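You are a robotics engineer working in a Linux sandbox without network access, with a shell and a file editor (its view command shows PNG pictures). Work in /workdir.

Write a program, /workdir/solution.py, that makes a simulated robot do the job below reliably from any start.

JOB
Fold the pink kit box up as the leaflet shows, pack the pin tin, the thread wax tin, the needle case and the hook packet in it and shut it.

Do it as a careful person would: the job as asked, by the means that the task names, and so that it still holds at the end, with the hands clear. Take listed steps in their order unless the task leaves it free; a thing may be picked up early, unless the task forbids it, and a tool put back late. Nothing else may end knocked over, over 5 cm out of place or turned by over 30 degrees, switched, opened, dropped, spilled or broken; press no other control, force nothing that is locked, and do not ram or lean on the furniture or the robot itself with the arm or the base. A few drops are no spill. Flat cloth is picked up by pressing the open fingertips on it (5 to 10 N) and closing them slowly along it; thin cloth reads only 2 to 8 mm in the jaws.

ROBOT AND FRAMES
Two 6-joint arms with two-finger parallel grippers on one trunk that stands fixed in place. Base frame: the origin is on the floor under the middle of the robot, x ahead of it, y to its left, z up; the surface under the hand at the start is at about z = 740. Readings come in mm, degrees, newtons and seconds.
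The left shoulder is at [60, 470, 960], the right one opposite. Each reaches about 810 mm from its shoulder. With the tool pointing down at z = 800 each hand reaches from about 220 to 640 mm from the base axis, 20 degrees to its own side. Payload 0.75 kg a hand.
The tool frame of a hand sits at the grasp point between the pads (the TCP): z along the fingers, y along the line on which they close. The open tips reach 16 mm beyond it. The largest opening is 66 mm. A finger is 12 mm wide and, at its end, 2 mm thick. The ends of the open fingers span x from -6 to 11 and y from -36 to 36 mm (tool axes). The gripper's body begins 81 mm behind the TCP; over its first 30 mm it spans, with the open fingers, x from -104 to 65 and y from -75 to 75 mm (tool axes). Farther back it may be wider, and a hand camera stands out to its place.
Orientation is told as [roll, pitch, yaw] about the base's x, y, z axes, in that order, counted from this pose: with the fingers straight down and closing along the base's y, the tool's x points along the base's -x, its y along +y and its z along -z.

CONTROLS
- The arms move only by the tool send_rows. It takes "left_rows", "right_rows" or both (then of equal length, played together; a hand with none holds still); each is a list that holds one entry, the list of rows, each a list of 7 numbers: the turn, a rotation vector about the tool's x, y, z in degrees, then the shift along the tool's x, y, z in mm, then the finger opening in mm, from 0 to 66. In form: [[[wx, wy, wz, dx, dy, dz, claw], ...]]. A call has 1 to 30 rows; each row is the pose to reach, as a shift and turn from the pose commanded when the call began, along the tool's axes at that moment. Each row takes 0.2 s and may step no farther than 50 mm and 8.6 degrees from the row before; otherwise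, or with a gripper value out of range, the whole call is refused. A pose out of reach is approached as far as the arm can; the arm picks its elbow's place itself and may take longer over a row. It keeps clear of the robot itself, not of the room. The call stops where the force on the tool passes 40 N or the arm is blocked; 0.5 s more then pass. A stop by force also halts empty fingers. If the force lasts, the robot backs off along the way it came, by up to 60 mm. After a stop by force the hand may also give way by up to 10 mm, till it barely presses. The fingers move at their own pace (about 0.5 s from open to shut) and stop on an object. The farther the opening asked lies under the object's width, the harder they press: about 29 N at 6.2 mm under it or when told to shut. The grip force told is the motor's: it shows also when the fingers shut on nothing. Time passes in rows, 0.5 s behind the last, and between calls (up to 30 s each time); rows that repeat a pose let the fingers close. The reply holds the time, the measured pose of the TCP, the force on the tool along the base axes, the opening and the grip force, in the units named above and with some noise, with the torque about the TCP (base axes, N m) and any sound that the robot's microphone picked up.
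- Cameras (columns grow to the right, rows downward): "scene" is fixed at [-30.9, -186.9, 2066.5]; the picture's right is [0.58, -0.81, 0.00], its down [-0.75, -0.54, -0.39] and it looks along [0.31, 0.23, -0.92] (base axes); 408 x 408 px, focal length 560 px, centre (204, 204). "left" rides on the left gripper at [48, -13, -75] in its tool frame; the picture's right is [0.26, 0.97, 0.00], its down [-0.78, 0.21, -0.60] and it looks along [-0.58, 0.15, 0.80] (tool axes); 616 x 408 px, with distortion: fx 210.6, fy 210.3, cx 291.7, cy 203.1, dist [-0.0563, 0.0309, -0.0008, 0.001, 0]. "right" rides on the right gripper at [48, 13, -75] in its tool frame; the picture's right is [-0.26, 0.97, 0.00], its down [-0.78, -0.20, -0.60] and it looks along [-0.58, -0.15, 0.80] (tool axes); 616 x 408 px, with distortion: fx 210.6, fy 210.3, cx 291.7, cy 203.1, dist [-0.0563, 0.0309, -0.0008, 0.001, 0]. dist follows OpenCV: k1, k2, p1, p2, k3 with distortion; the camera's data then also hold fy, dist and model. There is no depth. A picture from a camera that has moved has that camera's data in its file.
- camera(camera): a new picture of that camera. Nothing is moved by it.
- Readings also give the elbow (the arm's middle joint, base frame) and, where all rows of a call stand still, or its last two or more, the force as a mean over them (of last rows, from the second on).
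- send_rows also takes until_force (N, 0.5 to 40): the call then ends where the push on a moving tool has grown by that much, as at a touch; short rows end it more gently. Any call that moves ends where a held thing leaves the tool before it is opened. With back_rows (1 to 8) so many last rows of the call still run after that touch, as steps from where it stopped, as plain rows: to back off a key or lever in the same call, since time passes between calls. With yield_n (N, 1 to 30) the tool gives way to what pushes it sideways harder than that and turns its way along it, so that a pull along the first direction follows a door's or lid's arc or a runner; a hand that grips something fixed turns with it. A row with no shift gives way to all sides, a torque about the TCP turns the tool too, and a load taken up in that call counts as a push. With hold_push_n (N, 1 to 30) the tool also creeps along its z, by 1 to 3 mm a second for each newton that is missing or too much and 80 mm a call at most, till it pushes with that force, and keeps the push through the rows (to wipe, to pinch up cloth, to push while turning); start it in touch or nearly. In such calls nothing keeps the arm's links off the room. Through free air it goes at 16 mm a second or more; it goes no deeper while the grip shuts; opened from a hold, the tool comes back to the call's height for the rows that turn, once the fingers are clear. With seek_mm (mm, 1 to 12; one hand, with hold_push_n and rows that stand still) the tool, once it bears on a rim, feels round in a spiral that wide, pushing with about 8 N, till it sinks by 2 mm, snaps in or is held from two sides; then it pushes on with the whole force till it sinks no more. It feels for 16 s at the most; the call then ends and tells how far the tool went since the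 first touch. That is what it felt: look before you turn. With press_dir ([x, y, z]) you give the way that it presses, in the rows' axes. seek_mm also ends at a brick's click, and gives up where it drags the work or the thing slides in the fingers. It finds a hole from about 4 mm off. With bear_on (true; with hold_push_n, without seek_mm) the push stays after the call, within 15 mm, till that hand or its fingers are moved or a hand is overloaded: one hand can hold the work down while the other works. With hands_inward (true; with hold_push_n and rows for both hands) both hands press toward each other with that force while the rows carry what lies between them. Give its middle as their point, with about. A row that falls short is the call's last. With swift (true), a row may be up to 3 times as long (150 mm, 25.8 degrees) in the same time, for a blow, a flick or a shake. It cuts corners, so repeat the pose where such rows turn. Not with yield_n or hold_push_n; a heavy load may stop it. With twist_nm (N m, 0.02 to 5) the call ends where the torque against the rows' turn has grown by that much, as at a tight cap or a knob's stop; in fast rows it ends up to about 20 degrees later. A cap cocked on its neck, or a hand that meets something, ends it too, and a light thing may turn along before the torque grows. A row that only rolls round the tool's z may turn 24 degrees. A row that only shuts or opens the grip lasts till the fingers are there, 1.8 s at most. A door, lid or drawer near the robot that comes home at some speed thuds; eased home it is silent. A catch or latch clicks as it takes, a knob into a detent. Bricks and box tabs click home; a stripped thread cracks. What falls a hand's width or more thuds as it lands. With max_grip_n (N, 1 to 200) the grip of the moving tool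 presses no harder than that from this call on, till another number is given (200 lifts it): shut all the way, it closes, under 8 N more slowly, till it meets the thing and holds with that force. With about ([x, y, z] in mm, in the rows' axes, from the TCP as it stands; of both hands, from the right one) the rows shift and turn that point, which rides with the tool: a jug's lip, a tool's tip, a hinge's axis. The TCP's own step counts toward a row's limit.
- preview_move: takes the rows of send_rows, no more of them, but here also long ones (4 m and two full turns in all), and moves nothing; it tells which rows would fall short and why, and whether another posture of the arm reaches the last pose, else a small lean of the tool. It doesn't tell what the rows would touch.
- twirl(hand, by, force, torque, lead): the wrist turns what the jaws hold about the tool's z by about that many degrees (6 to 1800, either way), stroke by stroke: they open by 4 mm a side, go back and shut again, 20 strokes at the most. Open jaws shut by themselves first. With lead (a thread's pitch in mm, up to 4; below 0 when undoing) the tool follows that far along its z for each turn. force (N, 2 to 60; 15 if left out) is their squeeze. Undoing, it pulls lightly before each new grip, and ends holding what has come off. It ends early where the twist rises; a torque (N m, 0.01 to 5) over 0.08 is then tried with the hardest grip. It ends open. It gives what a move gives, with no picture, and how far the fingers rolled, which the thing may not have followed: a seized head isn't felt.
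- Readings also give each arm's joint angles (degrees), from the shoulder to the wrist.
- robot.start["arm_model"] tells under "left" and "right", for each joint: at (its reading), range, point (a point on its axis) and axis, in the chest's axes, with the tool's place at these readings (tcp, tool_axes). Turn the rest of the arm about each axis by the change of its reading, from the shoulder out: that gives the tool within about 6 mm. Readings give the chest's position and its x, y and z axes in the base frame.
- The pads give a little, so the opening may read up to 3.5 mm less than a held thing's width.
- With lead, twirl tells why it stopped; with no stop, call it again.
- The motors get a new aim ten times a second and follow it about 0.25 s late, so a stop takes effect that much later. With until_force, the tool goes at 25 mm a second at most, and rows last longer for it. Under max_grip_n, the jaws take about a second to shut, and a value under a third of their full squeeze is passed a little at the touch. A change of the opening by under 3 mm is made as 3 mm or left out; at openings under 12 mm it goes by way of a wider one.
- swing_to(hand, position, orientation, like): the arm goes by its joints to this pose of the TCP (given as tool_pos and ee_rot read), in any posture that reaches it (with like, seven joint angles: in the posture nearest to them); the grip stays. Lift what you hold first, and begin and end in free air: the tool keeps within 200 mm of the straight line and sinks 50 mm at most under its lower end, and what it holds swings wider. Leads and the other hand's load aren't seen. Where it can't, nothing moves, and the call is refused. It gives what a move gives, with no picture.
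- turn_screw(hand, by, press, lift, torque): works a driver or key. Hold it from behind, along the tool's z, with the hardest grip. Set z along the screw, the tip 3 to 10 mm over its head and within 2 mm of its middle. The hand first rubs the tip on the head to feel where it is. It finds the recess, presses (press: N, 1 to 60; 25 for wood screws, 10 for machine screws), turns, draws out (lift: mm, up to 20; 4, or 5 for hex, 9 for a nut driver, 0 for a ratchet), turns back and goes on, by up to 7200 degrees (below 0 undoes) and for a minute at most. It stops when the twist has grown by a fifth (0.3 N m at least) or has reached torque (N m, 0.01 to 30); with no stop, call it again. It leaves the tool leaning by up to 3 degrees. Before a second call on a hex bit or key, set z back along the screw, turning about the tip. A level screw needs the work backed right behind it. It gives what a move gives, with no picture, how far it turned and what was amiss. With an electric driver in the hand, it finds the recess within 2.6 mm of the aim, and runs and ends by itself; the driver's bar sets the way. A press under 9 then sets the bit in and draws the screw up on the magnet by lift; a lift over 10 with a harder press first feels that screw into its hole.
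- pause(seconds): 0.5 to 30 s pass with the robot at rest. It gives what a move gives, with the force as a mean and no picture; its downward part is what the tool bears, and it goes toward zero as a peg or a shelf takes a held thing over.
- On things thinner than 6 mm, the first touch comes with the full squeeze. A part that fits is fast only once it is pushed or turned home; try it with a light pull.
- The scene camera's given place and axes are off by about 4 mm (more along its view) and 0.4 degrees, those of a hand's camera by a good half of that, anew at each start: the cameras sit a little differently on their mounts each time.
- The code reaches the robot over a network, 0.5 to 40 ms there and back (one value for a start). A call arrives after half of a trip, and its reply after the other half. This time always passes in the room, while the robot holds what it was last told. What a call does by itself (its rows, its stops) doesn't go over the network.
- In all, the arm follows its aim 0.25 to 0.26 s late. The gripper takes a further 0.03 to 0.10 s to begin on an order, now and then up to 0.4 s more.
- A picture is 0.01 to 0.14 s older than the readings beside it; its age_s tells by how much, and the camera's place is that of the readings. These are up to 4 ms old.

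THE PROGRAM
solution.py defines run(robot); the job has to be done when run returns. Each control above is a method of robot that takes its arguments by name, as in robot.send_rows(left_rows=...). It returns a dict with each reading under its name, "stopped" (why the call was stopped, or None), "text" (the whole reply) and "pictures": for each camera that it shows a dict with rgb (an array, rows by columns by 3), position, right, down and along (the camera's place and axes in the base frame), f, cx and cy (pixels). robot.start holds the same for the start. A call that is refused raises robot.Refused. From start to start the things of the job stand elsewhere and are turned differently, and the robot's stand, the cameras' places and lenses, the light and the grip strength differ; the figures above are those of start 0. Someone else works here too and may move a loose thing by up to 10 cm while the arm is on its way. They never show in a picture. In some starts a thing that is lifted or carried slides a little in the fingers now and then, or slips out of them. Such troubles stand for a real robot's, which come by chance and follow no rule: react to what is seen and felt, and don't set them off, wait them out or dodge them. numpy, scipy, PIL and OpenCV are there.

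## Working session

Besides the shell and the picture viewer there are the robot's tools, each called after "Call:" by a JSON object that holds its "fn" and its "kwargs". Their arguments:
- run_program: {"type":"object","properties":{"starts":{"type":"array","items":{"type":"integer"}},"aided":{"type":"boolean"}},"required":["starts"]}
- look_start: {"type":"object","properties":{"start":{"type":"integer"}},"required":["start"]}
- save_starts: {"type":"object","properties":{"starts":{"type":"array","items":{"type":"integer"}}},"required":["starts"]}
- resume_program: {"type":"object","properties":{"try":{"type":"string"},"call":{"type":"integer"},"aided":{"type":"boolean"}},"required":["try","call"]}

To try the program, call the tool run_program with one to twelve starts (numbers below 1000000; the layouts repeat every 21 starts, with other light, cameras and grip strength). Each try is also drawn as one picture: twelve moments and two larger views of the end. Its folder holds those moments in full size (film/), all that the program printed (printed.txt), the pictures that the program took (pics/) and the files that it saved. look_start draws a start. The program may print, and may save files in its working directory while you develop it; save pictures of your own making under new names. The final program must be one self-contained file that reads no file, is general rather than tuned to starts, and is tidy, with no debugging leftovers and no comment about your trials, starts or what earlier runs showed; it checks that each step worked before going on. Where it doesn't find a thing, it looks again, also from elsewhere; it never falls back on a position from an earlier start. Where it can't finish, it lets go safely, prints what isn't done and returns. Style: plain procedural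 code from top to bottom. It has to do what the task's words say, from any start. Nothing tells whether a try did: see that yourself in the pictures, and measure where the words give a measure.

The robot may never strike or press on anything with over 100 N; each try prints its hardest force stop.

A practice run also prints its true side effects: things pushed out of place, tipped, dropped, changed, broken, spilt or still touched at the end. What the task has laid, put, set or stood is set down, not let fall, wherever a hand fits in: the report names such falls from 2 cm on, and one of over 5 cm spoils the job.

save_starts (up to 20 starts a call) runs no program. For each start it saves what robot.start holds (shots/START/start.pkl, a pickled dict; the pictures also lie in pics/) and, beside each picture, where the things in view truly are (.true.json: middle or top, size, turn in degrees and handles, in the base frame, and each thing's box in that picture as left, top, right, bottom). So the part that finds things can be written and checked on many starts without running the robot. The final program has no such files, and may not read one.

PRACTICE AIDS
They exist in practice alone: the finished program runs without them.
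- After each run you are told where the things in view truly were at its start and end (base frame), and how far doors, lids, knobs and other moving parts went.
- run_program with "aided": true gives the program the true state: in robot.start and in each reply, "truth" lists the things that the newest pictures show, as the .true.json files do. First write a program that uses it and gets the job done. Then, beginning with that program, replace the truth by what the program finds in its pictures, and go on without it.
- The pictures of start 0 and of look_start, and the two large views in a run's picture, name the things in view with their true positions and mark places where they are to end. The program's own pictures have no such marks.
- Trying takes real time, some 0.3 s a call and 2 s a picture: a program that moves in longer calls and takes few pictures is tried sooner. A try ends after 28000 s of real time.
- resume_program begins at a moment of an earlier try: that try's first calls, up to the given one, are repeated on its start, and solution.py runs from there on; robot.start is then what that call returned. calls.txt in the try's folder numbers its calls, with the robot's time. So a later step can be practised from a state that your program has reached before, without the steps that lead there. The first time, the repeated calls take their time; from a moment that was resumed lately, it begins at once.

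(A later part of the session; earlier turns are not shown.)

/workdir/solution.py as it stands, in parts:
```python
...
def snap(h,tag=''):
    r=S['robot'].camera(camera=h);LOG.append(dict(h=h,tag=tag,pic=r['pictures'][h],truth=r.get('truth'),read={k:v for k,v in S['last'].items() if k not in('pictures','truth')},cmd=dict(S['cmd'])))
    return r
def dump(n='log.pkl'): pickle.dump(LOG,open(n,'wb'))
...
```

```bash
cd /workdir; mkdir -p src; cat > src/a_head.py <<'E'
"""Fold the pink kit box, pack the four notions in it and shut it."""
import cv2
import numpy as np
from scipy.ndimage import map_coordinates
from scipy.spatial import cKDTree
from scipy.spatial.transform import Rotation

TABLE = 740.0
HANDS = ("left", "right")
UP = np.array([0.0, 0.0, 1.0])


class Trouble(Exception):
    """A step did not work and cannot be mended."""


# ---------------------------------------------------------------- geometry

def vec(*parts):
    return np.array(parts, float)


def unit(v):
    return np.asarray(v, float) / np.linalg.norm(v)


def turn(rotvec):
    """Rotation matrix of a rotation vector in degrees."""
    return cv2.Rodrigues(np.radians(np.asarray(rotvec, float)))[0]


def rotvec(R):
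    return Rotation.from_matrix(R).as_rotvec(degrees=True)


def rot_y(deg):
    c, s = np.cos(np.radians(deg)), np.sin(np.radians(deg))
    return np.array([[c, 0, s], [0, 1, 0], [-s, 0, c]])


def rot_z(deg):
    c, s = np.cos(np.radians(deg)), np.sin(np.radians(deg))
    return np.array([[c, -s, 0], [s, c, 0], [0, 0, 1]])


def wrap(deg):
    return (deg + 180) % 360 - 180


def tool_axes(along, closing):
    """Tool axes with the fingers along one direction, closing as near as may be along another."""
    z = unit(along)
    y = unit(closing - z * (z @ closing))
    return np.stack([np.cross(y, z), y, z], 1)


# ---------------------------------------------------------------- the arms

SIDE = {"left": 1, "right": -1}
UPPER_ARM, ELBOW_OFFSET, FOREARM, WRIST = 300.0, 59.55, 300.0, 199.7


def shoulder(hand):
    return vec(60, 470 * SIDE[hand], 960)


def forward(hand, q):
    """Pose of the TCP at the six joint angles q."""
    s = -SIDE[hand]
    upper = rot_z(s * q[0]) @ rot_y(q[1])
    fore = upper @ rot_y(q[2])
    R = fore @ rot_z(s * q[3]) @ rot_y(q[4]) @ rot_z(s * q[5])
    return shoulder(hand) + upper @ vec(ELBOW_OFFSET, 0, UPPER_ARM) + FOREARM * fore[:, 2] + WRIST * R[:, 2], R


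def inverse(hand, p, R):
    """Joint angles for a pose of the TCP; beyond reach, those of the stretched arm."""
    s = -SIDE[hand]
    w = p - WRIST * R[:, 2] - shoulder(hand)
    upper, offset = np.hypot(UPPER_ARM, ELBOW_OFFSET), np.arctan2(ELBOW_OFFSET, UPPER_ARM)
    bend = np.arccos(np.clip((w @ w - upper ** 2 - FOREARM ** 2) / (2 * upper * FOREARM), -1, 1))
    lift = np.arctan2(np.hypot(w[0], w[1]), w[2]) - np.arctan2(FOREARM * np.sin(bend), upper + FOREARM * np.cos(bend))
    waist, lift, elbow = np.degrees([np.arctan2(w[1], w[0]), lift - offset, bend + offset])
    M = (rot_z(waist) @ rot_y(lift + elbow)).T @ R
    roll, pitch, spin = np.degrees([np.arctan2(M[1, 2], M[0, 2]), np.arccos(np.clip(M[2, 2], -1, 1)),
                                    np.arctan2(M[2, 1], -M[2, 0])])
    return vec(s * waist, lift, elbow, s * roll, pitch, s * spin)


def joint_margin(hand, p, R):
    """Degrees by which a pose stays inside the joint ranges and away from the arm's singular postures."""
    q = inverse(hand, p, R)
    return min(68 - q[1], (q[2] - 22) / 2, 170 - q[2], 170 - abs(q[3]), q[4] - 10, 124 - q[4], 172 - abs(q[5]))


# ---------------------------------------------------------------- the blank

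CARD = 2.8


def both_halves(half):
    return half + [(-x, y) for x, y in half[::-1]]


def blank_panels():
    """Each panel's parent, a point of its crease, its direction from the crease and its outline, lying flat.

    The box frame has its origin under the middle of the floor and its y toward the lid."""
    panels = {
        "floor": (None, None, None, both_halves([(96.4, -71.6), (96.4, 71.6)])),
        "front": ("floor", (0, -71.6), (0, -1), both_halves([(96.4, -119.7), (96.4, -71.6)])),
        "rim": ("front", (0, -119.7), (0, -1), both_halves([(94.2, -126.4), (94.6, -119.7)])),
        "inner": ("rim", (0, -126.4), (0, -1), both_halves(
            [(36, -170.9), (37.7, -173.7), (69.8, -173.7), (71.5, -170.9), (91.4, -170.9), (94.2, -126.4)])),
        "back": ("floor", (0, 71.6), (0, 1), both_halves([(96.4, 71.6), (96.4, 119.7)])),
        "lid": ("back", (0, 119.7), (0, 1), both_halves([(92, 119.7), (92, 252.7)])),
        "flap": ("lid", (0, 252.7), (0, 1), both_halves([(87.8, 252.7), (76.3, 292.2)]))}
    pairs = {
        "side": ("floor", (96.4, 0), (1, 0), [(96.4, -68.3), (144.4, -68.3), (144.4, 68.3), (96.4, 68.3)]),
        "front ear": ("side", (0, -68.3), (0, -1),
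                      [(99.7, -126.6), (133, -126.6), (142.9, -106.7), (142.9, -68.3), (99.7, -68.3)]),
        "back ear": ("side", (0, 68.3), (0, 1),
                     [(99.7, 68.3), (142.9, 68.3), (142.9, 103.3), (133, 122.6), (99.7, 122.6)]),
        "wing": ("lid", (92, 0), (1, 0),
                 [(92, 124.3), (102, 127.5), (109.5, 132.7), (116, 140), (132.2, 171), (132.2, 229.6), (92, 245.8)])}
    for s in (-1, 1):
        for name, (parent, crease, way, outline) in pairs.items():
            panels[name, s] = ((parent, s) if parent in pairs else parent, (s * crease[0], crease[1]),
                               (s * way[0], way[1]), [(s * x, y) for x, y in outline][::s])
    return panels


PANELS = blank_panels()
NAMES = list(PANELS)
INDEX = {name: i for i, name in enumerate(NAMES)}


def blank_samples():
    """A map of the flat blank (half millimetres), and points with tangents along every panel's outline."""
    layout = np.full((1000, 640), -1, np.int16)
    rows = []
    for i, name in enumerate(NAMES):
        outline = np.array(PANELS[name][3], float)
        cv2.fillPoly(layout, [np.round((outline + [160, 190]) * 32).astype(np.int32)], i, shift=4)
        for a, b in zip(outline, np.roll(outline, -1, 0)):
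            n = max(1, int(np.linalg.norm(b - a) / 2))
            rows += [(i, *(a + (b - a) * (k + 0.5) / n), 0, *unit(b - a), 0) for k in range(n)]
    rows = np.array(rows)
    return layout, rows[:, 0].astype(int), rows[:, 1:4], rows[:, 4:7]


def carried_by(name):
    return [] if name == "floor" else [name] + carried_by(PANELS[name][0])


LAYOUT, EDGE_PANEL, EDGE_POINT, EDGE_TANGENT = blank_samples()
MOVED_BY = np.array([[crease in carried_by(name) for crease in NAMES] for name in NAMES])


def panel_frames(angles):
    """For each panel the turn and shift that take it from the flat blank to its place in the box frame."""
    R, t = np.zeros((len(NAMES), 3, 3)), np.zeros((len(NAMES), 3))
    R[0], t[0] = np.eye(3), UP * CARD / 2
    for i in range(1, len(NAMES)):
        parent, crease, way, _ = PANELS[NAMES[i]]
        j, fold, c = INDEX[parent], turn(vec(way[1], -way[0], 0) * angles[i]), vec(*crease, 0)
        R[i], t[i] = R[j] @ fold, t[j] + R[j] @ (c - fold @ c)
    return R, t


def cast(frames, origin, rays):
    """How far along each ray it first meets the card (inf where it does not)."""
    depth = np.full(len(rays), np.inf)
    for i, (R, t) in enumerate(zip(*frames)):
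        o, d = (origin - t) @ R, rays @ R
        for face in (-CARD / 2, CARD / 2):
            k = (face - o[2]) / np.where(abs(d[:, 2]) < 1e-9, 1e-9, d[:, 2])
            col = np.clip((o[0] + k * d[:, 0] + 160) * 2 + 0.5, 0, 639).astype(int)
            row = np.clip((o[1] + k * d[:, 1] + 190) * 2 + 0.5, 0, 999).astype(int)
            depth = np.where((LAYOUT[row, col] == i) & (k > 0), np.minimum(depth, k), depth)
    return depth

E
cat > src/b_vision.py <<'E'

# ---------------------------------------------------------------- pictures

def camera_given(picture):
    axes = np.stack([picture["right"], picture["down"], picture["along"]], 1)
    return np.array(picture["position"], float), Rotation.from_matrix(axes).as_matrix()


def lens(picture):
    K = np.array([[picture["f"], 0, picture["cx"] - 0.5], [0, picture.get("fy", picture["f"]), picture["cy"] - 0.5],
                  [0, 0, 1]])
    return K, np.array(picture.get("dist", np.zeros(5)), float)


def undistort(picture, pixels):
    """Pixels as points of the ideal image plane, one unit before the camera."""
    if len(pixels) == 0:
        return np.zeros((0, 2))
    pixels = np.array(pixels, float).reshape(-1, 1, 2)
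    return cv2.undistortPointsIter(pixels, *lens(picture), None, None, (3, 15, 1e-4)).reshape(-1, 2)


def colours(picture):
    """The smoothed picture and its log ratios red/green and blue/green, balanced on the cutting mat."""
    image = cv2.GaussianBlur(picture["rgb"].astype(np.float32), (0, 0), 0.9) + 2
    red, blue = np.log(image[..., 0] / image[..., 1]), np.log(image[..., 2] / image[..., 1])
    mat = (red < -0.25) & (red > -0.65) & (blue < -0.1) & (blue > -0.45) & (image[..., 1] > 50)
    if mat.sum() > 1500:
        red, blue = red - np.median(red[mat]) - 0.44, blue - np.median(blue[mat]) - 0.23
    return image, red, blue


def card_and_mat(image, red, blue):
    card = (red > 0.14) & (red < 0.6) & (blue > -0.12) & (blue < 0.13) & (image[..., 0] > 70)
    return card, (red < -0.17) & (blue < -0.08) & (image[..., 1] > 35)


def card_edges(picture):
    """Edge points of the card against the mat, with their outward normals, on the ideal image plane."""
    image, red, blue = colours(picture)
    card, mat = card_and_mat(image, red, blue)
    gx, gy = (cv2.Sobel(image[..., 0], cv2.CV_32F, *d) / 8 for d in ((1, 0), (0, 1)))
    strength = np.hypot(gx, gy)
    rows, cols = (i + 4 for i in np.nonzero(strength[4:-4, 4:-4] > 5))
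    pixels, peak = np.stack([cols, rows], 1).astype(float), strength[rows, cols]
    normals = -np.stack([gx[rows, cols], gy[rows, cols]], 1) / peak[:, None]

    def beside(layer, step, order=0):
        return map_coordinates(layer, (pixels + step * normals).T[::-1], order=order, mode="nearest")

    before, after = beside(strength, -1, 1), beside(strength, 1, 1)
    keep = (peak > before) & (peak >= after) & beside(card, -2.5) & beside(mat, 2.5)
    shift = 0.5 * (before - after) / np.minimum(before - 2 * peak + after, -1e-6)
    pixels, normals = (pixels + shift[:, None] * normals)[keep], normals[keep]
    points = undistort(picture, pixels)
    along = undistort(picture, pixels + normals[:, ::-1] * [-1, 1]) - points
    return points, along[:, ::-1] * [1, -1] / np.linalg.norm(along, axis=1, keepdims=True)


# ---------------------------------------------------------------- the estimate
# One Gaussian estimate holds the box's pose, its crease angles, and the errors of the arms and cameras.

def state_slots():
    sizes = {"box": 6, "creases": len(NAMES), "scene": 6}
    for hand in HANDS:
        sizes.update({(hand, "offset"): 6, (hand, "play"): 6, (hand, "mount"): 6, (hand, "sag"): 2})
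    ends = np.cumsum(list(sizes.values()))
    return {name: np.arange(end - n, end) for (name, n), end in zip(sizes.items(), ends)}, ends[-1]


SLOT, STATE_SIZE = state_slots()
PLAY = vec(0.3, 0.15, 0.2, 0.3, 0.3, 0.35)
state = {}


def begin_estimate(start):
    spread = np.zeros(STATE_SIZE)
    spread[SLOT["box"]] = [30, 30, 0.1, 0.03, 0.03, 8]
    spread[SLOT["creases"]] = 0.1
    spread[SLOT["scene"]] = [4, 4, 7, 0.4, 0.4, 0.4]
    for hand in HANDS:
        spread[SLOT[hand, "offset"]] = [1.5, 1.5, 1.5, 3, 3, 3]
        spread[SLOT[hand, "play"]] = PLAY
        spread[SLOT[hand, "mount"]] = [2, 2, 3.5, 0.3, 0.3, 0.3]
        spread[SLOT[hand, "sag"]] = 0.7
        p, R = read_pose(start, hand)
        o, C = camera_given(start["pictures"][hand])
        state["mount", hand] = (o - p) @ R, R.T @ C
    state["mean"], state["cov"] = np.zeros(STATE_SIZE), np.diag(spread ** 2)


def read_pose(reply, hand):
    R = Rotation.from_euler("xyz", reply[hand + "_ee_rot"], degrees=True).as_matrix()
    return np.array(reply[hand + "_tool_pos"], float), R @ np.diag([-1.0, 1.0, -1.0])


def reset(slots, mean, spread):
    """Forget what is known of some entries of the estimate."""
    state["cov"][slots, :] = state["cov"][:, slots] = 0
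    state["mean"][slots], state["cov"][slots, slots] = mean, np.square(spread)


def loosen(slots, spread):
    state["cov"][slots, slots] += np.square(spread)


def joint_error(hand, q, x):
    """True minus read joint angles."""
    error = x[SLOT[hand, "offset"]] + x[SLOT[hand, "play"]]
    error[1:3] += x[SLOT[hand, "sag"]] * (np.sin(np.radians([q[1] + 11, q[1] + q[2]])) - 0.8)
    return error


def true_from_read(hand, p, R, x=None):
    q = inverse(hand, p, R)
    return forward(hand, q + joint_error(hand, q, state["mean"] if x is None else x))


def read_from_true(hand, p, R):
    q = inverse(hand, p, R)
    return forward(hand, q - joint_error(hand, q - joint_error(hand, q, state["mean"]), state["mean"]))


def box_pose(x=None):
    box = (state["mean"] if x is None else x)[SLOT["box"]]
    return box[:3] + UP * TABLE, turn([box[3], box[4], 0]) @ rot_z(box[5])


def angle(name):
    return state["mean"][SLOT["creases"][INDEX[name]]]


def camera_pose(view, x=None):
    """Where the camera of a view truly was."""
    x = state["mean"] if x is None else x
    if view["camera"] == "scene":
        (o, C), error = camera_given(view["picture"]), x[SLOT["scene"]]
        return o + error[:3], turn(error[3:]) @ C
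    hand = view["camera"]
    (p, R), (o, C), error = true_from_read(hand, *view["read"], x), state["mount", hand], x[SLOT[hand, "mount"]]
    return p + R @ (o + error[:3]), R @ turn(error[3:]) @ C


def camera_in_box(view, x):
    (o, C), (b, B) = camera_pose(view, x), box_pose(x)
    return (o - b) @ B, B.T @ C


def camera_jacobian(view, x):
    """How the camera's place and axes in the box frame change with the estimate."""
    camera = view["camera"]
    own = [SLOT["scene"]] if camera == "scene" else [SLOT[camera, part] for part in ("offset", "mount", "sag")]
    o, C = camera_in_box(view, x)
    J = np.zeros((6, STATE_SIZE))
    for i in np.concatenate([SLOT["box"], *own]):
        o1, C1 = camera_in_box(view, x + 0.01 * (np.arange(STATE_SIZE) == i))
        W = C1 @ C.T
        J[:, i] = np.r_[o1 - o, W[2, 1], W[0, 2], W[1, 0]] / 0.01
    if camera != "scene":
        J[:, SLOT[camera, "play"]] = J[:, SLOT[camera, "offset"]]
    return J


def model_outline(frames, o, C, f):
    """The box's outline as a camera sees it: panels, points in the box frame, image points and outward normals."""
    R, t = frames[0][EDGE_PANEL], frames[1][EDGE_PANEL]
    eye = np.einsum("nij,ni->nj", R, o - t) - EDGE_POINT
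    rim_seen = eye[:, 0] * EDGE_TANGENT[:, 1] - eye[:, 1] * EDGE_TANGENT[:, 0] > 0
    flat = EDGE_POINT + np.outer(np.sign(eye[:, 2]) * np.where(rim_seen, -1, 1), UP * CARD / 2)
    points = np.einsum("nij,nj->ni", R, flat) + t
    seen, tangent = (points - o) @ C, np.einsum("nij,nj->ni", R, EDGE_TANGENT) @ C
    image = seen[:, :2] / np.maximum(seen[:, 2:], 1)
    along = tangent[:, :2] - image * tangent[:, 2:]
    normals = along[:, ::-1] * [-1, 1] * np.sign(eye[:, 2:]) / (np.linalg.norm(along, axis=1, keepdims=True) + 1e-9)
    k = np.nonzero((seen[:, 2] > 20) & (abs(image) < 2.2).all(1))[0]
    k = k[np.isinf(cast(frames, o, np.c_[image[k] + normals[k] * 1.5 / f, np.ones(len(k))] @ C.T))]
    return EDGE_PANEL[k], points[k], image[k], normals[k]


def edge_residuals(view, x, reach):
    """Match the view's edges to the model: residuals (pixels), their Jacobian, and which of them matched."""
    (edge, edge_normal), f = view["edges"], view["picture"]["f"]
    frames = panel_frames(x[SLOT["creases"]])
    o, C = camera_in_box(view, x)
    panel, points, image, normals = model_outline(frames, o, C, f)
    if len(panel) == 0 or len(edge) == 0:
        return np.zeros(0), np.zeros((0, STATE_SIZE)), np.zeros(0, bool)
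    gap, j = cKDTree(np.c_[image * f, normals * reach]).query(np.c_[edge * f, edge_normal * reach])
    panel, points, image, normals = panel[j], points[j], image[j], normals[j]
    gradient = np.c_[normals, -(normals * image).sum(1)] @ C.T * f / ((points - o) @ C[:, 2:])
    J = np.c_[-gradient, np.cross(gradient, points - o)] @ camera_jacobian(view, x)
    for i in range(1, len(NAMES)):
        _, crease, way, _ = PANELS[NAMES[i]]
        axis, pivot = frames[0][i] @ vec(way[1], -way[0], 0), frames[0][i] @ vec(*crease, 0) + frames[1][i]
        J[:, SLOT["creases"][i]] = np.radians(np.cross(points - pivot, gradient) @ axis) * MOVED_BY[panel, i]
    return ((image - edge) * normals).sum(1) * f, J, gap < reach


def fit_view(view, x=None, scales=(16, 10, 6, 4, 2.5, 1.5, 1, 1)):
    """The estimate as one view would change it: mean, covariance, and the number of edge points explained."""
    prior, information = state["mean"], np.linalg.inv(state["cov"])
    x = (prior if x is None else x).copy()
    for scale in scales:
        residual, J, matched = edge_residuals(view, x, 3 * scale + 6)
        weight = matched / (1 + (residual / scale) ** 2) ** 2 / (10 * scale ** 2)
        H = information + J.T @ (J * weight[:, None])
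        x -= np.linalg.solve(H, J.T @ (weight * residual) + information @ (x - prior))
    return x, np.linalg.inv(H), int((matched & (abs(residual) < 1.5)).sum())


def make_view(camera, picture, reply):
    return {"camera": camera, "picture": picture, "edges": card_edges(picture),
            "read": None if camera == "scene" else read_pose(reply, camera)}

E
cat > src/c_motion.py <<'E'

# ---------------------------------------------------------------- moving

def begin(robot):
    state.clear()
    state["robot"], state["reply"] = robot, robot.start
    for hand in HANDS:
        state["command", hand] = read_pose(robot.start, hand)
        state["claw", hand] = float(np.clip(robot.start[hand + "_gripper_width"], 0, 66))
    begin_estimate(robot.start)


def hand_pose(hand):
    """Where the TCP truly is."""
    return true_from_read(hand, *read_pose(state["reply"], hand))


def between(a, b, step, degrees):
    """Evenly spaced poses from a (left out) to b."""
    swing = rotvec(a[1].T @ b[1])
    n = int(max(1, np.ceil(np.linalg.norm(b[0] - a[0]) / step), np.ceil(np.linalg.norm(swing) / degrees)))
    return [(a[0] + (b[0] - a[0]) * k / n, a[1] @ turn(swing * k / n)) for k in range(1, n + 1)]


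def send(tracks, **options):
    """Play rows of (position, axes, opening) in the frame of the readings, for one hand or both."""
    count = max(len(track) for track in tracks.values())
    tracks = {hand: track + track[-1:] * (count - len(track)) for hand, track in tracks.items()}
    for first in range(0, count, 30):
        rows = {}
        for hand, track in tracks.items():
            p0, R0 = state["command", hand]
            part = track[first:first + 30]
            rows[hand + "_rows"] = [[[*map(float, rotvec(R0.T @ R)), *map(float, (p - p0) @ R0), float(claw)]
                                     for p, R, claw in part]]
            state["command", hand], state["claw", hand] = part[-1][:2], part[-1][2]
        reply = state["reply"] = state["robot"].send_rows(**rows, **options)
        if reply["stopped"] or "commanded pose is now" in reply["text"]:
            for hand in tracks:
                state["command", hand] = read_pose(reply, hand)
            break
    return reply


def track_to(hand, poses, claw=None, step=40, degrees=8):
    """Rows that take a hand through true poses."""
    claw = state["claw", hand] if claw is None else claw
    last, track = state["command", hand], []
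    for p, R in poses:
        target = read_from_true(hand, p, R)
        track += [(*pose, claw) for pose in between(last, target, step, degrees)]
        last = target
    return track


def move(hand, p, R, claw=None, step=40, degrees=8, **options):
    reset(SLOT[hand, "play"], 0, PLAY)
    return send({hand: track_to(hand, [(p, R)], claw, step, degrees)}, **options)


def look(camera):
    view = make_view(camera, state["robot"].camera(camera=camera)["pictures"][camera], state["reply"])
    state["mean"], state["cov"], view["explained"] = fit_view(view)
    return view

E
cat > src/dbg.py <<'E'

import pickle, time, copy, warnings
warnings.simplefilter("ignore")
np.set_printoptions(precision=1, suppress=True, linewidth=200)
OUT = open("dbg.txt", "w")
def say(*a): print(*a, file=OUT, flush=True)
CALLS = [0]
TRUTH = {}
TN = {"floor": "", "front": " front wall", "rim": " wall top", "inner": " inner wall", "back": " back wall", "lid": " lid", "flap": " lid flap"}
for s_, n_ in ((-1, " left"), (1, " right")):
    TN.update({("side", s_): n_ + " side", ("front ear", s_): n_ + " front ear", ("back ear", s_): n_ + " back ear", ("wing", s_): n_ + " lid wing"})
def short(n): return n if isinstance(n, str) else n[0][0] + n[0].split()[-1][0:2] + "-+"[n[1] > 0]
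class Spy:
    def __init__(s, r): s.r = r; s.start = r.start; s.Refused = r.Refused; s.note(r.start)
    def note(s, r):
        if r.get("truth"):
            TRUTH.clear(); TRUTH.update({t["name"]: t for t in r["truth"]})
    def __getattr__(s, n):
        def f(**k):
            CALLS[0] += 1
            r = getattr(s.r, n)(**k); s.note(r)
            extra = [l for l in r["text"].split("\n") if not l.startswith(("time_s", "left_", "right_", "chest", "left joints", "right joints", "taken", "stops so far"))]
            if extra: say("  [%d]" % CALLS[0], " | ".join(extra))
            return r
        return f
def truth_line():
    b = TRUTH.get("pink kit box")
    return (f"{b['centre']} {b['yaw']} t{b['tilt']} " if b else "") + " ".join(f"{short(n)}={TRUTH['pink kit box' + TN[n]]['now']:.0f}" for n in NAMES[1:] if "pink kit box" + TN[n] in TRUTH and abs(TRUTH['pink kit box' + TN[n]]['now']) > .5)
def est_line():
    return f"{state['mean'][SLOT['box']][[0,1,5]]} " + " ".join(f"{short(n)}={angle(n):.0f}" for n in NAMES[1:] if abs(angle(n)) > .5)
def tell(hand, tag=""):
    p, R = hand_pose(hand); b, B = box_pose(); r = state["reply"]
    say(f"[{CALLS[0]}] {tag} {hand} tcp{(p-b)@B} lag{(read_pose(r,hand)[0]-state['command',hand][0])@B} F{np.array(r[hand+'_contact_force'])@B} w{r[hand+'_gripper_width']} g{r[hand+'_grip_force']}")
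def project(view, X):
    o, C = camera_pose(view); Y = (np.atleast_2d(X) - o) @ C
    uv = cv2.projectPoints(Y, np.zeros(3), np.zeros(3), *lens(view["picture"]))[0].reshape(-1, 2)
    uv[(Y[:, 2] < 5) | (abs(Y[:, :2] / Y[:, 2:]).max(1) > 2.2)] = -99
    return uv
def overlay(view, name):
    im = view["picture"]["rgb"][..., ::-1].copy(); b, B = box_pose(); o, C = camera_in_box(view, state["mean"])
    _, pts, _, _ = model_outline(panel_frames(state["mean"][SLOT["creases"]]), o, C, view["picture"]["f"])
    if len(pts):
        for u, v in project(view, pts @ B.T + b):
            if 0 <= u < im.shape[1] - 1 and 0 <= v < im.shape[0] - 1: im[int(round(v)), int(round(u))] = (0, 255, 255)
    cv2.putText(im, name, (4, 14), 0, .5, (255, 255, 0))
    cv2.imwrite(f"o_{CALLS[0]:03d}_{view['camera']}.png", im)
def peek(camera, tag=""):
    pic = state["robot"].camera(camera=camera)["pictures"][camera]
    im = pic["rgb"][..., ::-1].copy(); cv2.putText(im, f"{CALLS[0]} {tag}", (4, 14), 0, .5, (255, 255, 0))
    cv2.imwrite(f"o_{CALLS[0]:03d}_{camera}.png", im); say(f"[{CALLS[0]}] {tag} TRUE", truth_line())
_look = look
def look(camera, *a, **k):
    v = _look(camera, *a, **k); overlay(v, str(CALLS[0]))
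    say(f"[{CALLS[0]}] look {camera} {v['explained']}/{len(v['edges'][0])} EST {est_line()}  TRUE {truth_line()}")
    return v
def checkpoint(name):
    pickle.dump(({k: v for k, v in state.items() if k != "robot"}, CALLS[0]), open(f"cp_{name}.pkl", "wb")); say(f"CHECKPOINT {name} at call {CALLS[0]}")
def restore(robot, blob):
    import base64, zlib
    st, CALLS[0] = pickle.loads(zlib.decompress(base64.b64decode(blob))); state.clear(); state.update(st); state["robot"] = Spy(robot)

E
cat > dev/mk.py <<'E'
"""usage: mk.py exp.py [checkpoint.pkl]  -> solution.py"""
import sys,glob,base64,zlib,pickle
s=''.join(open(f).read() for f in sorted(glob.glob('src/?_*.py')))+open('src/dbg.py').read()
if len(sys.argv)>2:
    st,n=pickle.load(open(sys.argv[2],'rb'));st['reply']={k:v for k,v in st['reply'].items() if k not in('pictures','truth')}
    s+='BLOB=%r\n'%base64.b64encode(zlib.compress(pickle.dumps((st,n))));print('resume at call',n)
else: s+='BLOB=None\n'
open('solution.py','w').write(s+open(sys.argv[1]).read())
E
cat > dev/sheet.py <<'E'
"""usage: sheet.py run [first last] [cols] -> view/a.png"""
import sys,glob,cv2,numpy as np
d=sorted(glob.glob(f'runs/{sys.argv[1]}*'))[-1];a=sys.argv[2:]
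fs=sorted(glob.glob(d+'/o_*.png'),key=lambda f:int(f.split('/')[-1].split('_')[1]));num=lambda f:int(f.split('/')[-1].split('_')[1])
if a and ',' in a[0]: fs=[f for f in fs if str(num(f)) in a[0].split(',')];a=[0,0]+a[1:]
elif a: fs=[f for f in fs if int(a[0])<=num(f)<=int(a[1])]
c=int(a[2]) if len(a)>2 else 3;s=float(a[3]) if len(a)>3 else .8
ims=[cv2.imread(f) for f in fs];ims=[np.pad(i,((0,0),(0,616-i.shape[1]),(0,0))) for i in ims]
while len(ims)%c: ims.append(ims[0]*0)
cv2.imwrite('view/a.png',cv2.resize(np.vstack([np.hstack(ims[i:i+c]) for i in range(0,len(ims),c)]),None,fx=s,fy=s,interpolation=cv2.INTER_AREA if s<1 else cv2.INTER_CUBIC));print(len(fs))
E
cat > dev/common.py <<'E'
def in_box(p, R=None):
    b, B = box_pose()
    return b + B @ np.array(p, float) if R is None else (b + B @ np.array(p, float), B @ R)
def down(yaw=0, lean=0, toward=0):
    """tool leaning by `lean` so that the tips point toward heading `toward`"""
    return turn(lean * vec(np.sin(np.radians(toward)), -np.cos(np.radians(toward)), 0)) @ rot_z(yaw) @ np.diag([-1., 1, -1])
def calibrate(robot):
    begin(robot); state["robot"] = Spy(robot)
    t = TRUTH["pink kit box"]; state["mean"][SLOT["box"]] = [*t["centre"][:2], 0, 0, 0, t["yaw"]]
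    for c in ("scene", "left", "right"):
        v = make_view(c, robot.start["pictures"][c], robot.start); state["mean"], state["cov"], n = fit_view(v); say(c, n, len(v["edges"][0]), est_line())
    for h in HANDS: move(h, vec(300, 380 * SIDE[h], 980), down())
    for h in HANDS:
        s = SIDE[h]; c = vec(420, 100, 0) if h == "left" else vec(420, -100, 0)
        for d, z, yaw, lean, tw in (((0, 0), 900, 0, 10, 180), ((0, -40 * s), 850, -70 * s, 30, -90 * s), ((40, 0), 840, -120 * s, 25, 180), ((-20, -40*s), 850, 30 * s, 35, -40 * s), ((0, 20*s), 820, -60 * s, 0, 0)):
            p, R = c + vec(*d, z), down(yaw, lean, tw); say("margin", joint_margin(h, p, R)); move(h, p, R); look(h)
        move(h, vec(300, 380 * s, 980), down())
        for k in ("offset", "mount", "sag"): say(h, k, state["mean"][SLOT[h, k]].round(2).tolist(), np.sqrt(np.diag(state["cov"]))[SLOT[h, k]].round(2).tolist())
    look("scene")
E
cat dev/common.py > dev/e.py; cat >> dev/e.py <<'E'
def run(robot):
    calibrate(robot); checkpoint("cal")
    h = "right"
    p, R = in_box([0, -40, 50], down(0)); move(h, p, R, 0); tell(h, "above"); look(h)
    for d in ([2,0,0],[2,0,0],[2,0,0],[-2,0,0],[-2,0,0],[-2,0,0],[0,2,0],[0,2,0],[0,-2,0],[0,-2,0],[0,0,-2],[0,0,-2],[0,0,-2],[0,0,2],[0,0,2],[0,0,2]):
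        c = state["command", h]; send({h: [(c[0] + d, c[1], 0)]}); tell(h, str(d))
    for F in (3, 8):
        move(h, *in_box([0, -40, 32], down(0))); tell(h, "pre")
        move(h, *in_box([0, -40, 0], down(0)), step=2, until_force=F); tell(h, "touch")
        state["reply"] = state["robot"].pause(seconds=1); tell(h, "pause")
    look(h)
    c = state["command", h]; send({h: [(*c, 0)] * 8}, hold_push_n=8, bear_on=True); tell(h, "push")
    state["reply"] = state["robot"].pause(seconds=2); tell(h, "pause"); look(h)
    say(state["robot"].preview_move(right_rows=[[[0,0,0,0,0,-20,0]]]))
    move(h, *in_box([0, -40, 50], down(0))); tell(h, "up")
    for k in range(3):
        move(h, *in_box([0, -40, 32], down(0))); tell(h, "pre")
        for z in (24, 20, 18, 16, 14, 12, 10, 6, 2):
            move(h, *in_box([0, -40, z], down(0))); tell(h, "z%d" % z)
        break
E
python3 dev/mk.py dev/e.py
```

```text
(no output)
```

Call:
{"fn": "run_program", "kwargs": {"starts": [9], "aided": true}}

```text
start 9: the program ran to its end; ended at 76 s after 65 calls; force stops 1, the hardest at 40 N; side effects: kitbox is still touched; picture: runs/006_start9/film.png
truly, at the start (base frame, mm): pink kit box middle [448.0, -71.0, 741.0], turned 0.0 degrees; pin tin middle [528.0, 374.0, 757.0], turned -88.0 degrees; pink kit box inside top [448.0, -69.0, 743.0], turned 0.0 degrees; thread wax tin middle [532.0, 294.0, 757.0], turned -88.0 degrees; needle case middle [455.0, 331.0, 757.0], turned -84.0 degrees; hook packet middle [382.0, 328.0, 757.0], turned -93.0 degrees; notions board middle [460.0, 331.0, 744.0], turned -88.0 degrees; pink kit box left side middle [328.0, -71.0, 741.0], turned to 0.0 degrees (shut 90.0, open 0.0); pink kit box left back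 ear middle [328.0, 25.0, 741.0], turned to 0.0 degrees (shut 90.0, open 0.0); pink kit box lid flap middle [449.0, 201.0, 741.0], turned to 0.0 degrees (shut 90.0, open 0.0); pink kit box left lid wing middle [339.0, 119.0, 741.0], turned to 0.0 degrees (shut 90.0, open 0.0); pink kit box left front ear middle [328.0, -168.0, 741.0], turned to -0.0 degrees (shut 90.0, open 0.0); pink kit box back wall middle [449.0, 25.0, 741.0], turned to -0.0 degrees (shut 90.0, open 0.0); pink kit box lid middle [449.0, 115.0, 741.0], turned to 0.0 degrees (shut 90.0, open 0.0); pink kit box front wall middle [448.0, -167.0, 741.0], turned to -0.0 degrees (shut 90.0, open 0.0); pink kit box wall top middle [448.0, -194.0, 741.0], turned to -0.0 degrees (shut 90.0, open 0.0)
truly, at the end (base frame, mm): pink kit box middle [455.0, -65.0, 741.0], turned 0.0 degrees; pin tin middle [528.0, 374.0, 757.0], turned -88.0 degrees; pink kit box inside top [455.0, -63.0, 743.0], turned 0.0 degrees; thread wax tin middle [532.0, 294.0, 757.0], turned -88.0 degrees; needle case middle [455.0, 331.0, 757.0], turned -84.0 degrees; hook packet middle [382.0, 328.0, 757.0], turned -93.0 degrees; pink kit box front wall middle [455.0, -160.0, 742.0], turned to 0.0 degrees (shut 90.0, open 0.0); pink kit box wall top middle [455.0, -188.0, 742.0], turned to -0.0 degrees (shut 90.0, open 0.0); pink kit box inner wall middle [455.0, -215.0, 742.0], turned to -0.0 degrees (shut 90.0, open 0.0); pink kit box right side middle [576.0, -65.0, 742.0], turned to 0.0 degrees (shut 90.0, open 0.0); pink kit box left side middle [334.0, -65.0, 742.0], turned to 0.0 degrees (shut 90.0, open 0.0); pink kit box right front ear middle [575.0, -162.0, 742.0], turned to 0.0 degrees (shut 90.0, open 0.0); pink kit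 box back wall middle [455.0, 31.0, 742.0], turned to 0.0 degrees (shut 90.0, open 0.0); pink kit box left front ear middle [334.0, -162.0, 742.0], turned to 0.0 degrees (shut 90.0, open 0.0); pink kit box right back ear middle [575.0, 31.0, 742.0], turned to 0.0 degrees (shut 90.0, open 0.0); pink kit box left back ear middle [334.0, 31.0, 742.0], turned to 0.0 degrees (shut 90.0, open 0.0)
truly, parts that move: pink kit box left side turns from 90 (shut) to 0 (open) degrees: 0 at the start, 0 to 0 on the way, 0 at the end; pink kit box left back ear turns from 90 (shut) to 0 (open) degrees: 0 at the start, 0 to 0 on the way, 0 at the end; pink kit box lid flap turns from 90 (shut) to 0 (open) degrees: 0 at the start, 0 to 0 on the way, 0 at the end; pink kit box left lid wing turns from 90 (shut) to 0 (open) degrees: 0 at the start, 0 to 0 on the way, 0 at the end; pink kit box left front ear turns from 90 (shut) to 0 (open) degrees: -0 at the start, -0 to -0 on the way, 0 at the end; pink kit box back wall turns from 90 (shut) to 0 (open) degrees: -0 at the start, -0 to -0 on the way, 0 at the end; pink kit box lid turns from 90 (shut) to 0 (open) degrees: 0 at the start, 0 to 0 on the way, 0 at the end; pink kit box front wall turns from 90 (shut) to 0 (open) degrees: -0 at the start, -0 to -0 on the way, 0 at the end
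```

```bash
cd /workdir; cat $(ls -d runs/* | tail -1)/dbg.txt | cut -c1-260
```

```text
scene 528 531 [449.4 -59.4  -0.1] 
left 341 346 [451.6 -65.   -0.1] 
right 614 618 [447.4 -66.5  -0.1] 
margin 17.543308265248807
[4] look left 660/720 EST [447.5 -68.   -0.1]   TRUE [448.0, -71.0, 741.0] 0.0 t0 
margin 32.32150894381033
[6] look left 659/676 EST [446.7 -68.3  -0. ]   TRUE [448.0, -71.0, 741.0] 0.0 t0 
margin -5.386364728480173
[8] look left 872/931 EST [448.4 -69.5  -0.1]   TRUE [448.0, -71.0, 741.0] 0.0 t0 
margin 8.348798542902038
[10] look left 1007/1111 EST [447.8 -70.    0. ]   TRUE [448.0, -71.0, 741.0] 0.0 t0 
margin 28.04337800094323
[12] look left 884/902 EST [447.4 -69.9   0.1]   TRUE [448.0, -71.0, 741.0] 0.0 t0 
left offset [-0.9, -0.72, 0.52, 2.11, 0.76, -1.4] [0.39, 0.39, 0.48, 0.19, 0.23, 0.45]
left mount [1.1, -1.45, -0.99, -0.19, 0.18, 0.04] [0.82, 0.75, 1.72, 0.15, 0.13, 0.3]
left sag [0.07, -0.07] [0.41, 0.63]
margin 17.543308265248807
[15] look right 511/537 EST [444.4 -72.2  -0.2]   TRUE [448.0, -71.0, 741.0] 0.0 t0 
margin 32.32150894381033
[17] look right 500/528 EST [442.5 -73.4  -0.4]   TRUE [448.0, -71.0, 741.0] 0.0 t0 
margin -5.386364728480173
  [18] stopped in row 8 (right hand): the force on the tool passed its limit at 40 N (the readings are from after the stop); the commanded pose is now the measured one
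[19] look right 28/826 EST [442.8 -73.3  -0.3]   TRUE [448.0, -71.0, 741.0] 0.0 t0 
margin 8.348798542902038
[21] look right 496/527 EST [441.2 -73.7  -0.6]   TRUE [448.0, -71.0, 741.0] 0.0 t0 
margin 28.04337800094323
[23] look right 722/925 EST [441.  -73.9  -0.6]   TRUE [448.0, -71.0, 741.0] 0.0 t0 
right offset [-0.71, -0.31, 0.34, 0.21, 3.8, 0.04] [0.22, 0.5, 0.68, 0.24, 0.32, 0.47]
right mount [-0.94, -0.74, 0.16, -0.08, 0.18, 0.01] [1.17, 1.1, 1.93, 0.21, 0.16, 0.3]
right sag [-0.41, -0.08] [0.65, 0.65]
[25] look scene 571/573 EST [441.2 -73.7  -0.6]   TRUE [448.0, -71.0, 741.0] 0.0 t0 
CHECKPOINT cal at call 25
[26] above right tcp[ -6.6 -47.2  33.9] lag[ -6.5  -7.3 -16.4] F[-11.  -10.3   2.4] w0.0 g25.0
[27] look right 424/614 EST [441.1 -73.9  -0.6]   TRUE [448.0, -71.0, 741.0] 0.0 t0 
[28] [2, 0, 0] right tcp[ -3.7 -46.   34.2] lag[ -6.7  -5.2 -17.3] F[-10.3 -11.2   2.6] w0.0 g25.4
[29] [2, 0, 0] right tcp[ -1.5 -45.3  34.1] lag[ -6.5  -4.6 -17.4] F[-11.2 -12.1   2.4] w0.0 g25.4
[30] [2, 0, 0] right tcp[  0.9 -45.4  34.1] lag[ -6.1  -4.7 -17.4] F[-11.7 -10.7   2.8] w0.0 g25.3
[31] [-2, 0, 0] right tcp[  1.1 -45.3  34. ] lag[ -3.9  -4.6 -17.5] F[-4.8 -3.7  2.2] w0.0 g25.2
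[32] [-2, 0, 0] right tcp[  0.6 -45.4  33.7] lag[ -2.4  -4.7 -17.9] F[5.4 4.3 1.5] w0.0 g24.9
[33] [-2, 0, 0] right tcp[ -2.8 -47.1  29.9] lag[ -3.8  -6.4 -21.8] F[6.7 7.3 1.3] w0.0 g24.9
[34] [0, 2, 0] right tcp[ -4.2 -46.6  29.4] lag[ -5.2  -7.9 -22.3] F[-0.5 -1.  -0.4] w0.0 g25.5
[35] [0, 2, 0] right tcp[ -5.  -45.4  30.1] lag[ -6.   -8.6 -21.6] F[-8.4 -9.1  1.3] w0.0 g25.3
[36] [0, -2, 0] right tcp[ -4.2 -44.9  30.6] lag[ -5.2  -6.1 -21. ] F[-5.4 -6.1 -0. ] w0.0 g25.2
[37] [0, -2, 0] right tcp[ -5.1 -45.7  29.8] lag[ -6.1  -5.  -21.9] F[ 6.1  7.2 -0.2] w0.0 g25.5
[38] [0, 0, -2] right tcp[ -4.8 -45.8  29.4] lag[ -5.8  -5.1 -20.3] F[3.8 5.1 0.6] w0.0 g25.3
[39] [0, 0, -2] right tcp[ -4.2 -45.3  28.9] lag[ -5.2  -4.6 -18.7] F[5.1 4.6 1.1] w0.0 g24.9
[40] [0, 0, -2] right tcp[ -3.7 -45.   28.7] lag[ -4.8  -4.3 -16.9] F[3.3 3.5 2.7] w0.0 g25.1
[41] [0, 0, 2] right tcp[ -3.7 -45.1  28.7] lag[ -4.8  -4.4 -18.9] F[-2.9 -0.4  0.1] w0.0 g24.8
[42] [0, 0, 2] right tcp[ -3.9 -45.4  28.6] lag[ -4.9  -4.6 -21. ] F[-2.  -1.7  0.9] w0.0 g25.1
[43] [0, 0, 2] right tcp[ -4.3 -46.   29. ] lag[ -5.3  -5.3 -22.7] F[-3.6 -2.6 -0.3] w0.0 g25.3
[44] pre right tcp[ -3.  -43.3  20.8] lag[ -3.   -3.3 -11.4] F[1.  1.4 9.4] w0.0 g25.0
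  [45] stopped in row 3 (right hand): the force on the tool changed by as much as was asked; the commanded pose now lies on the row's line, as far along as the tool got
[45] touch right tcp[ -3.1 -43.4  21.1] lag[0. 0. 0.] F[-3.9 -3.8  0.5] w0.0 g25.7
[46] pause right tcp[ -3.  -43.4  21.2] lag[0.1 0.  0.1] F[-3.7 -4.  -0.3] w0.0 g24.9
[47] pre right tcp[ -2.7 -42.6  23.5] lag[-2.7 -2.7 -8.8] F[ 6.2  7.4 -3.7] w0.0 g25.0
  [48] stopped in row 13 (right hand): the force on the tool changed by as much as was asked; the commanded pose now lies on the row's line, as far along as the tool got
[48] touch right tcp[  2.6 -37.8  21. ] lag[0. 0. 0.] F[-4.2 -3.7 -0. ] w0.0 g25.2
[49] pause right tcp[  2.7 -37.7  21.1] lag[0.1 0.1 0.1] F[-3.6 -3.3  0.5] w0.0 g24.7
[50] look right 361/557 EST [441.1 -73.7  -0.6]   TRUE [449.0, -71.0, 742.0] 0.0 t0 
[51] push right tcp[  5.1 -35.8  20.2] lag[2.  2.2 0. ] F[-10.6  -9.2  12.7] w0.0 g24.5
[52] pause right tcp[  5.5 -35.4  20.2] lag[2.4 2.6 0. ] F[-9.8 -8.9 10.8] w0.0 g25.2
[53] look right 137/531 EST [441.  -73.8  -0.6]   TRUE [451.0, -69.0, 741.0] 0.0 t0 
  [54] every row is in reach
{'stopped': None, 'text': 'every row is in reach', 'every row is in reach': '', 'truth': [{'name': 'pink kit box', 'centre': [451.0, -69.0, 741.0], 'size': [193.0, 143.0, 3.0], 'yaw': 0.0, 'tilt': 0, 'foot_top_z': [740.0, 743.0]}, {'name': 'pin tin', 'centre':
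[55] up right tcp[ -1.7 -42.   21. ] lag[ -1.7  -2.1 -29.5] F[ 0.2  1.4 -6.6] w0.0 g25.0
[56] pre right tcp[  1.6 -38.6  21. ] lag[  1.6   1.4 -11. ] F[ 0.3 -0.3  2.1] w0.0 g24.9
[57] z24 right tcp[  3.1 -37.4  20.4] lag[ 3.1  2.6 -3.4] F[-2.8 -3.5 10.4] w0.0 g25.2
[58] z20 right tcp[  3.7 -36.8  20.6] lag[3.7 3.2 0.8] F[-2.  -3.9 14.1] w0.0 g25.0
[59] z18 right tcp[  4.  -36.5  20.5] lag[4.  3.5 2.8] F[-6.4 -6.1 15.5] w0.0 g25.0
[60] z16 right tcp[  4.6 -35.7  20.4] lag[4.6 4.3 4.7] F[-1.2 -1.4 19.1] w0.0 g25.9
[61] z14 right tcp[  4.9 -35.4  20.3] lag[4.9 4.6 6.7] F[-2.  -3.1 20.2] w0.0 g25.4
[62] z12 right tcp[  5.3 -35.4  20.1] lag[5.3 4.7 8.5] F[-7.  -7.  20.4] w0.0 g25.0
[63] z10 right tcp[  6.2 -34.5  20.2] lag[ 6.2  5.6 10.7] F[-2.4 -1.6 23.3] w0.0 g25.7
[64] z6 right tcp[  6.8 -34.   20.1] lag[ 6.7  6.1 14.6] F[-9.4 -8.4 26.8] w0.0 g25.3
[65] z2 right tcp[  7.5 -33.1  20. ] lag[ 7.4  7.  18.7] F[-11.6 -12.4  28.4] w0.0 g24.9
```

```bash
cd /workdir; cat dev/common.py > dev/e.py; cat >> dev/e.py <<'E'
def run(robot):
    begin(robot); state["robot"] = Spy(robot); rng = np.random.default_rng(0); D = []
    def rec(tag):
        r = state["reply"]; D.append((tag, r["time_s"], {h: (state["command", h], read_pose(r, h), r[h + "_contact_force"], r[h + "_moment"], r[h + "_joint angles"]) for h in HANDS}))
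    rec("start")
    for k, (x, y, z, lean, tw) in enumerate(((330, 250, 900, 0, 0), (430, 130, 830, 35, 90), (350, 400, 850, 20, 180))):
        for h in HANDS: move(h, vec(x, y * SIDE[h], z), down(-30 * SIDE[h], lean, -tw * SIDE[h]))
        rec("big"); q = {h: inverse(h, *state["command", h]) for h in HANDS}
        for rep in range(3):
            sg = rng.choice([-1, 1], 6)
            for i in range(12):
                d = sg * (1 if i < 6 else -1) * vec(.35, .35, .5, 1, 1, 1) * (1, 1.5, .6)[rep]
                for h in HANDS: q[h] = q[h] + d
                send({h: [(*forward(h, q[h]), 66)] for h in HANDS}); rec("small")
                if i == 5: state["reply"] = robot.pause(seconds=1); rec("pause")
    pickle.dump(D, open("servo.pkl", "wb"))
E
python3 dev/mk.py dev/e.py
cat > dev/lib.py <<'E'
import glob,pickle,sys
exec(''.join(open(f).read() for f in sorted(glob.glob('/workdir/src/?_*.py'))))
np.set_printoptions(precision=2,suppress=True,linewidth=200)
def jac(h,q):
    p,R=forward(h,q);J=np.zeros((6,6))
    for j in range(6):
        p1,R1=forward(h,q+1e-3*(np.arange(6)==j));J[:,j]=np.r_[(p1-p)/1000,np.radians(rotvec(R1@R.T))]/np.radians(1e-3)
    return J
E
cat > dev/servo.py <<'E'
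exec(open('dev/lib.py').read())
for f in sorted(glob.glob('runs/*/servo.pkl')):
  D=pickle.load(open(f,'rb'))
  for h in HANDS:
    C=np.array([inverse(h,*d[2][h][0]) for d in D]);Q=np.array([inverse(h,*d[2][h][1]) for d in D])
    T=np.array([jac(h,q).T@np.r_[d[2][h][2],d[2][h][3]] for d,q in zip(D,Q)])
    E=Q-C
    if '-v' in sys.argv and h=='right':
        for i in range(0,28): print(D[i][0],(C[i]-C[1]),E[i],T[i])
    print(f,h)
    for j in range(6):
        A=np.c_[E[1:,j],np.ones(len(E)-1)];x=np.linalg.lstsq(A,T[1:,j],rcond=None)[0]
        mv=np.diff(Q[:,j]);k=abs(mv)>.15
        print(j,'K',x,'res',np.std(A@x-T[1:,j]).round(2),'lag +',np.percentile(E[1:,j][k&(mv>0)],[10,50,90]),'lag -',np.percentile(E[1:,j][k&(mv<0)],[10,50,90]))
E
```

```text
(no output)
```

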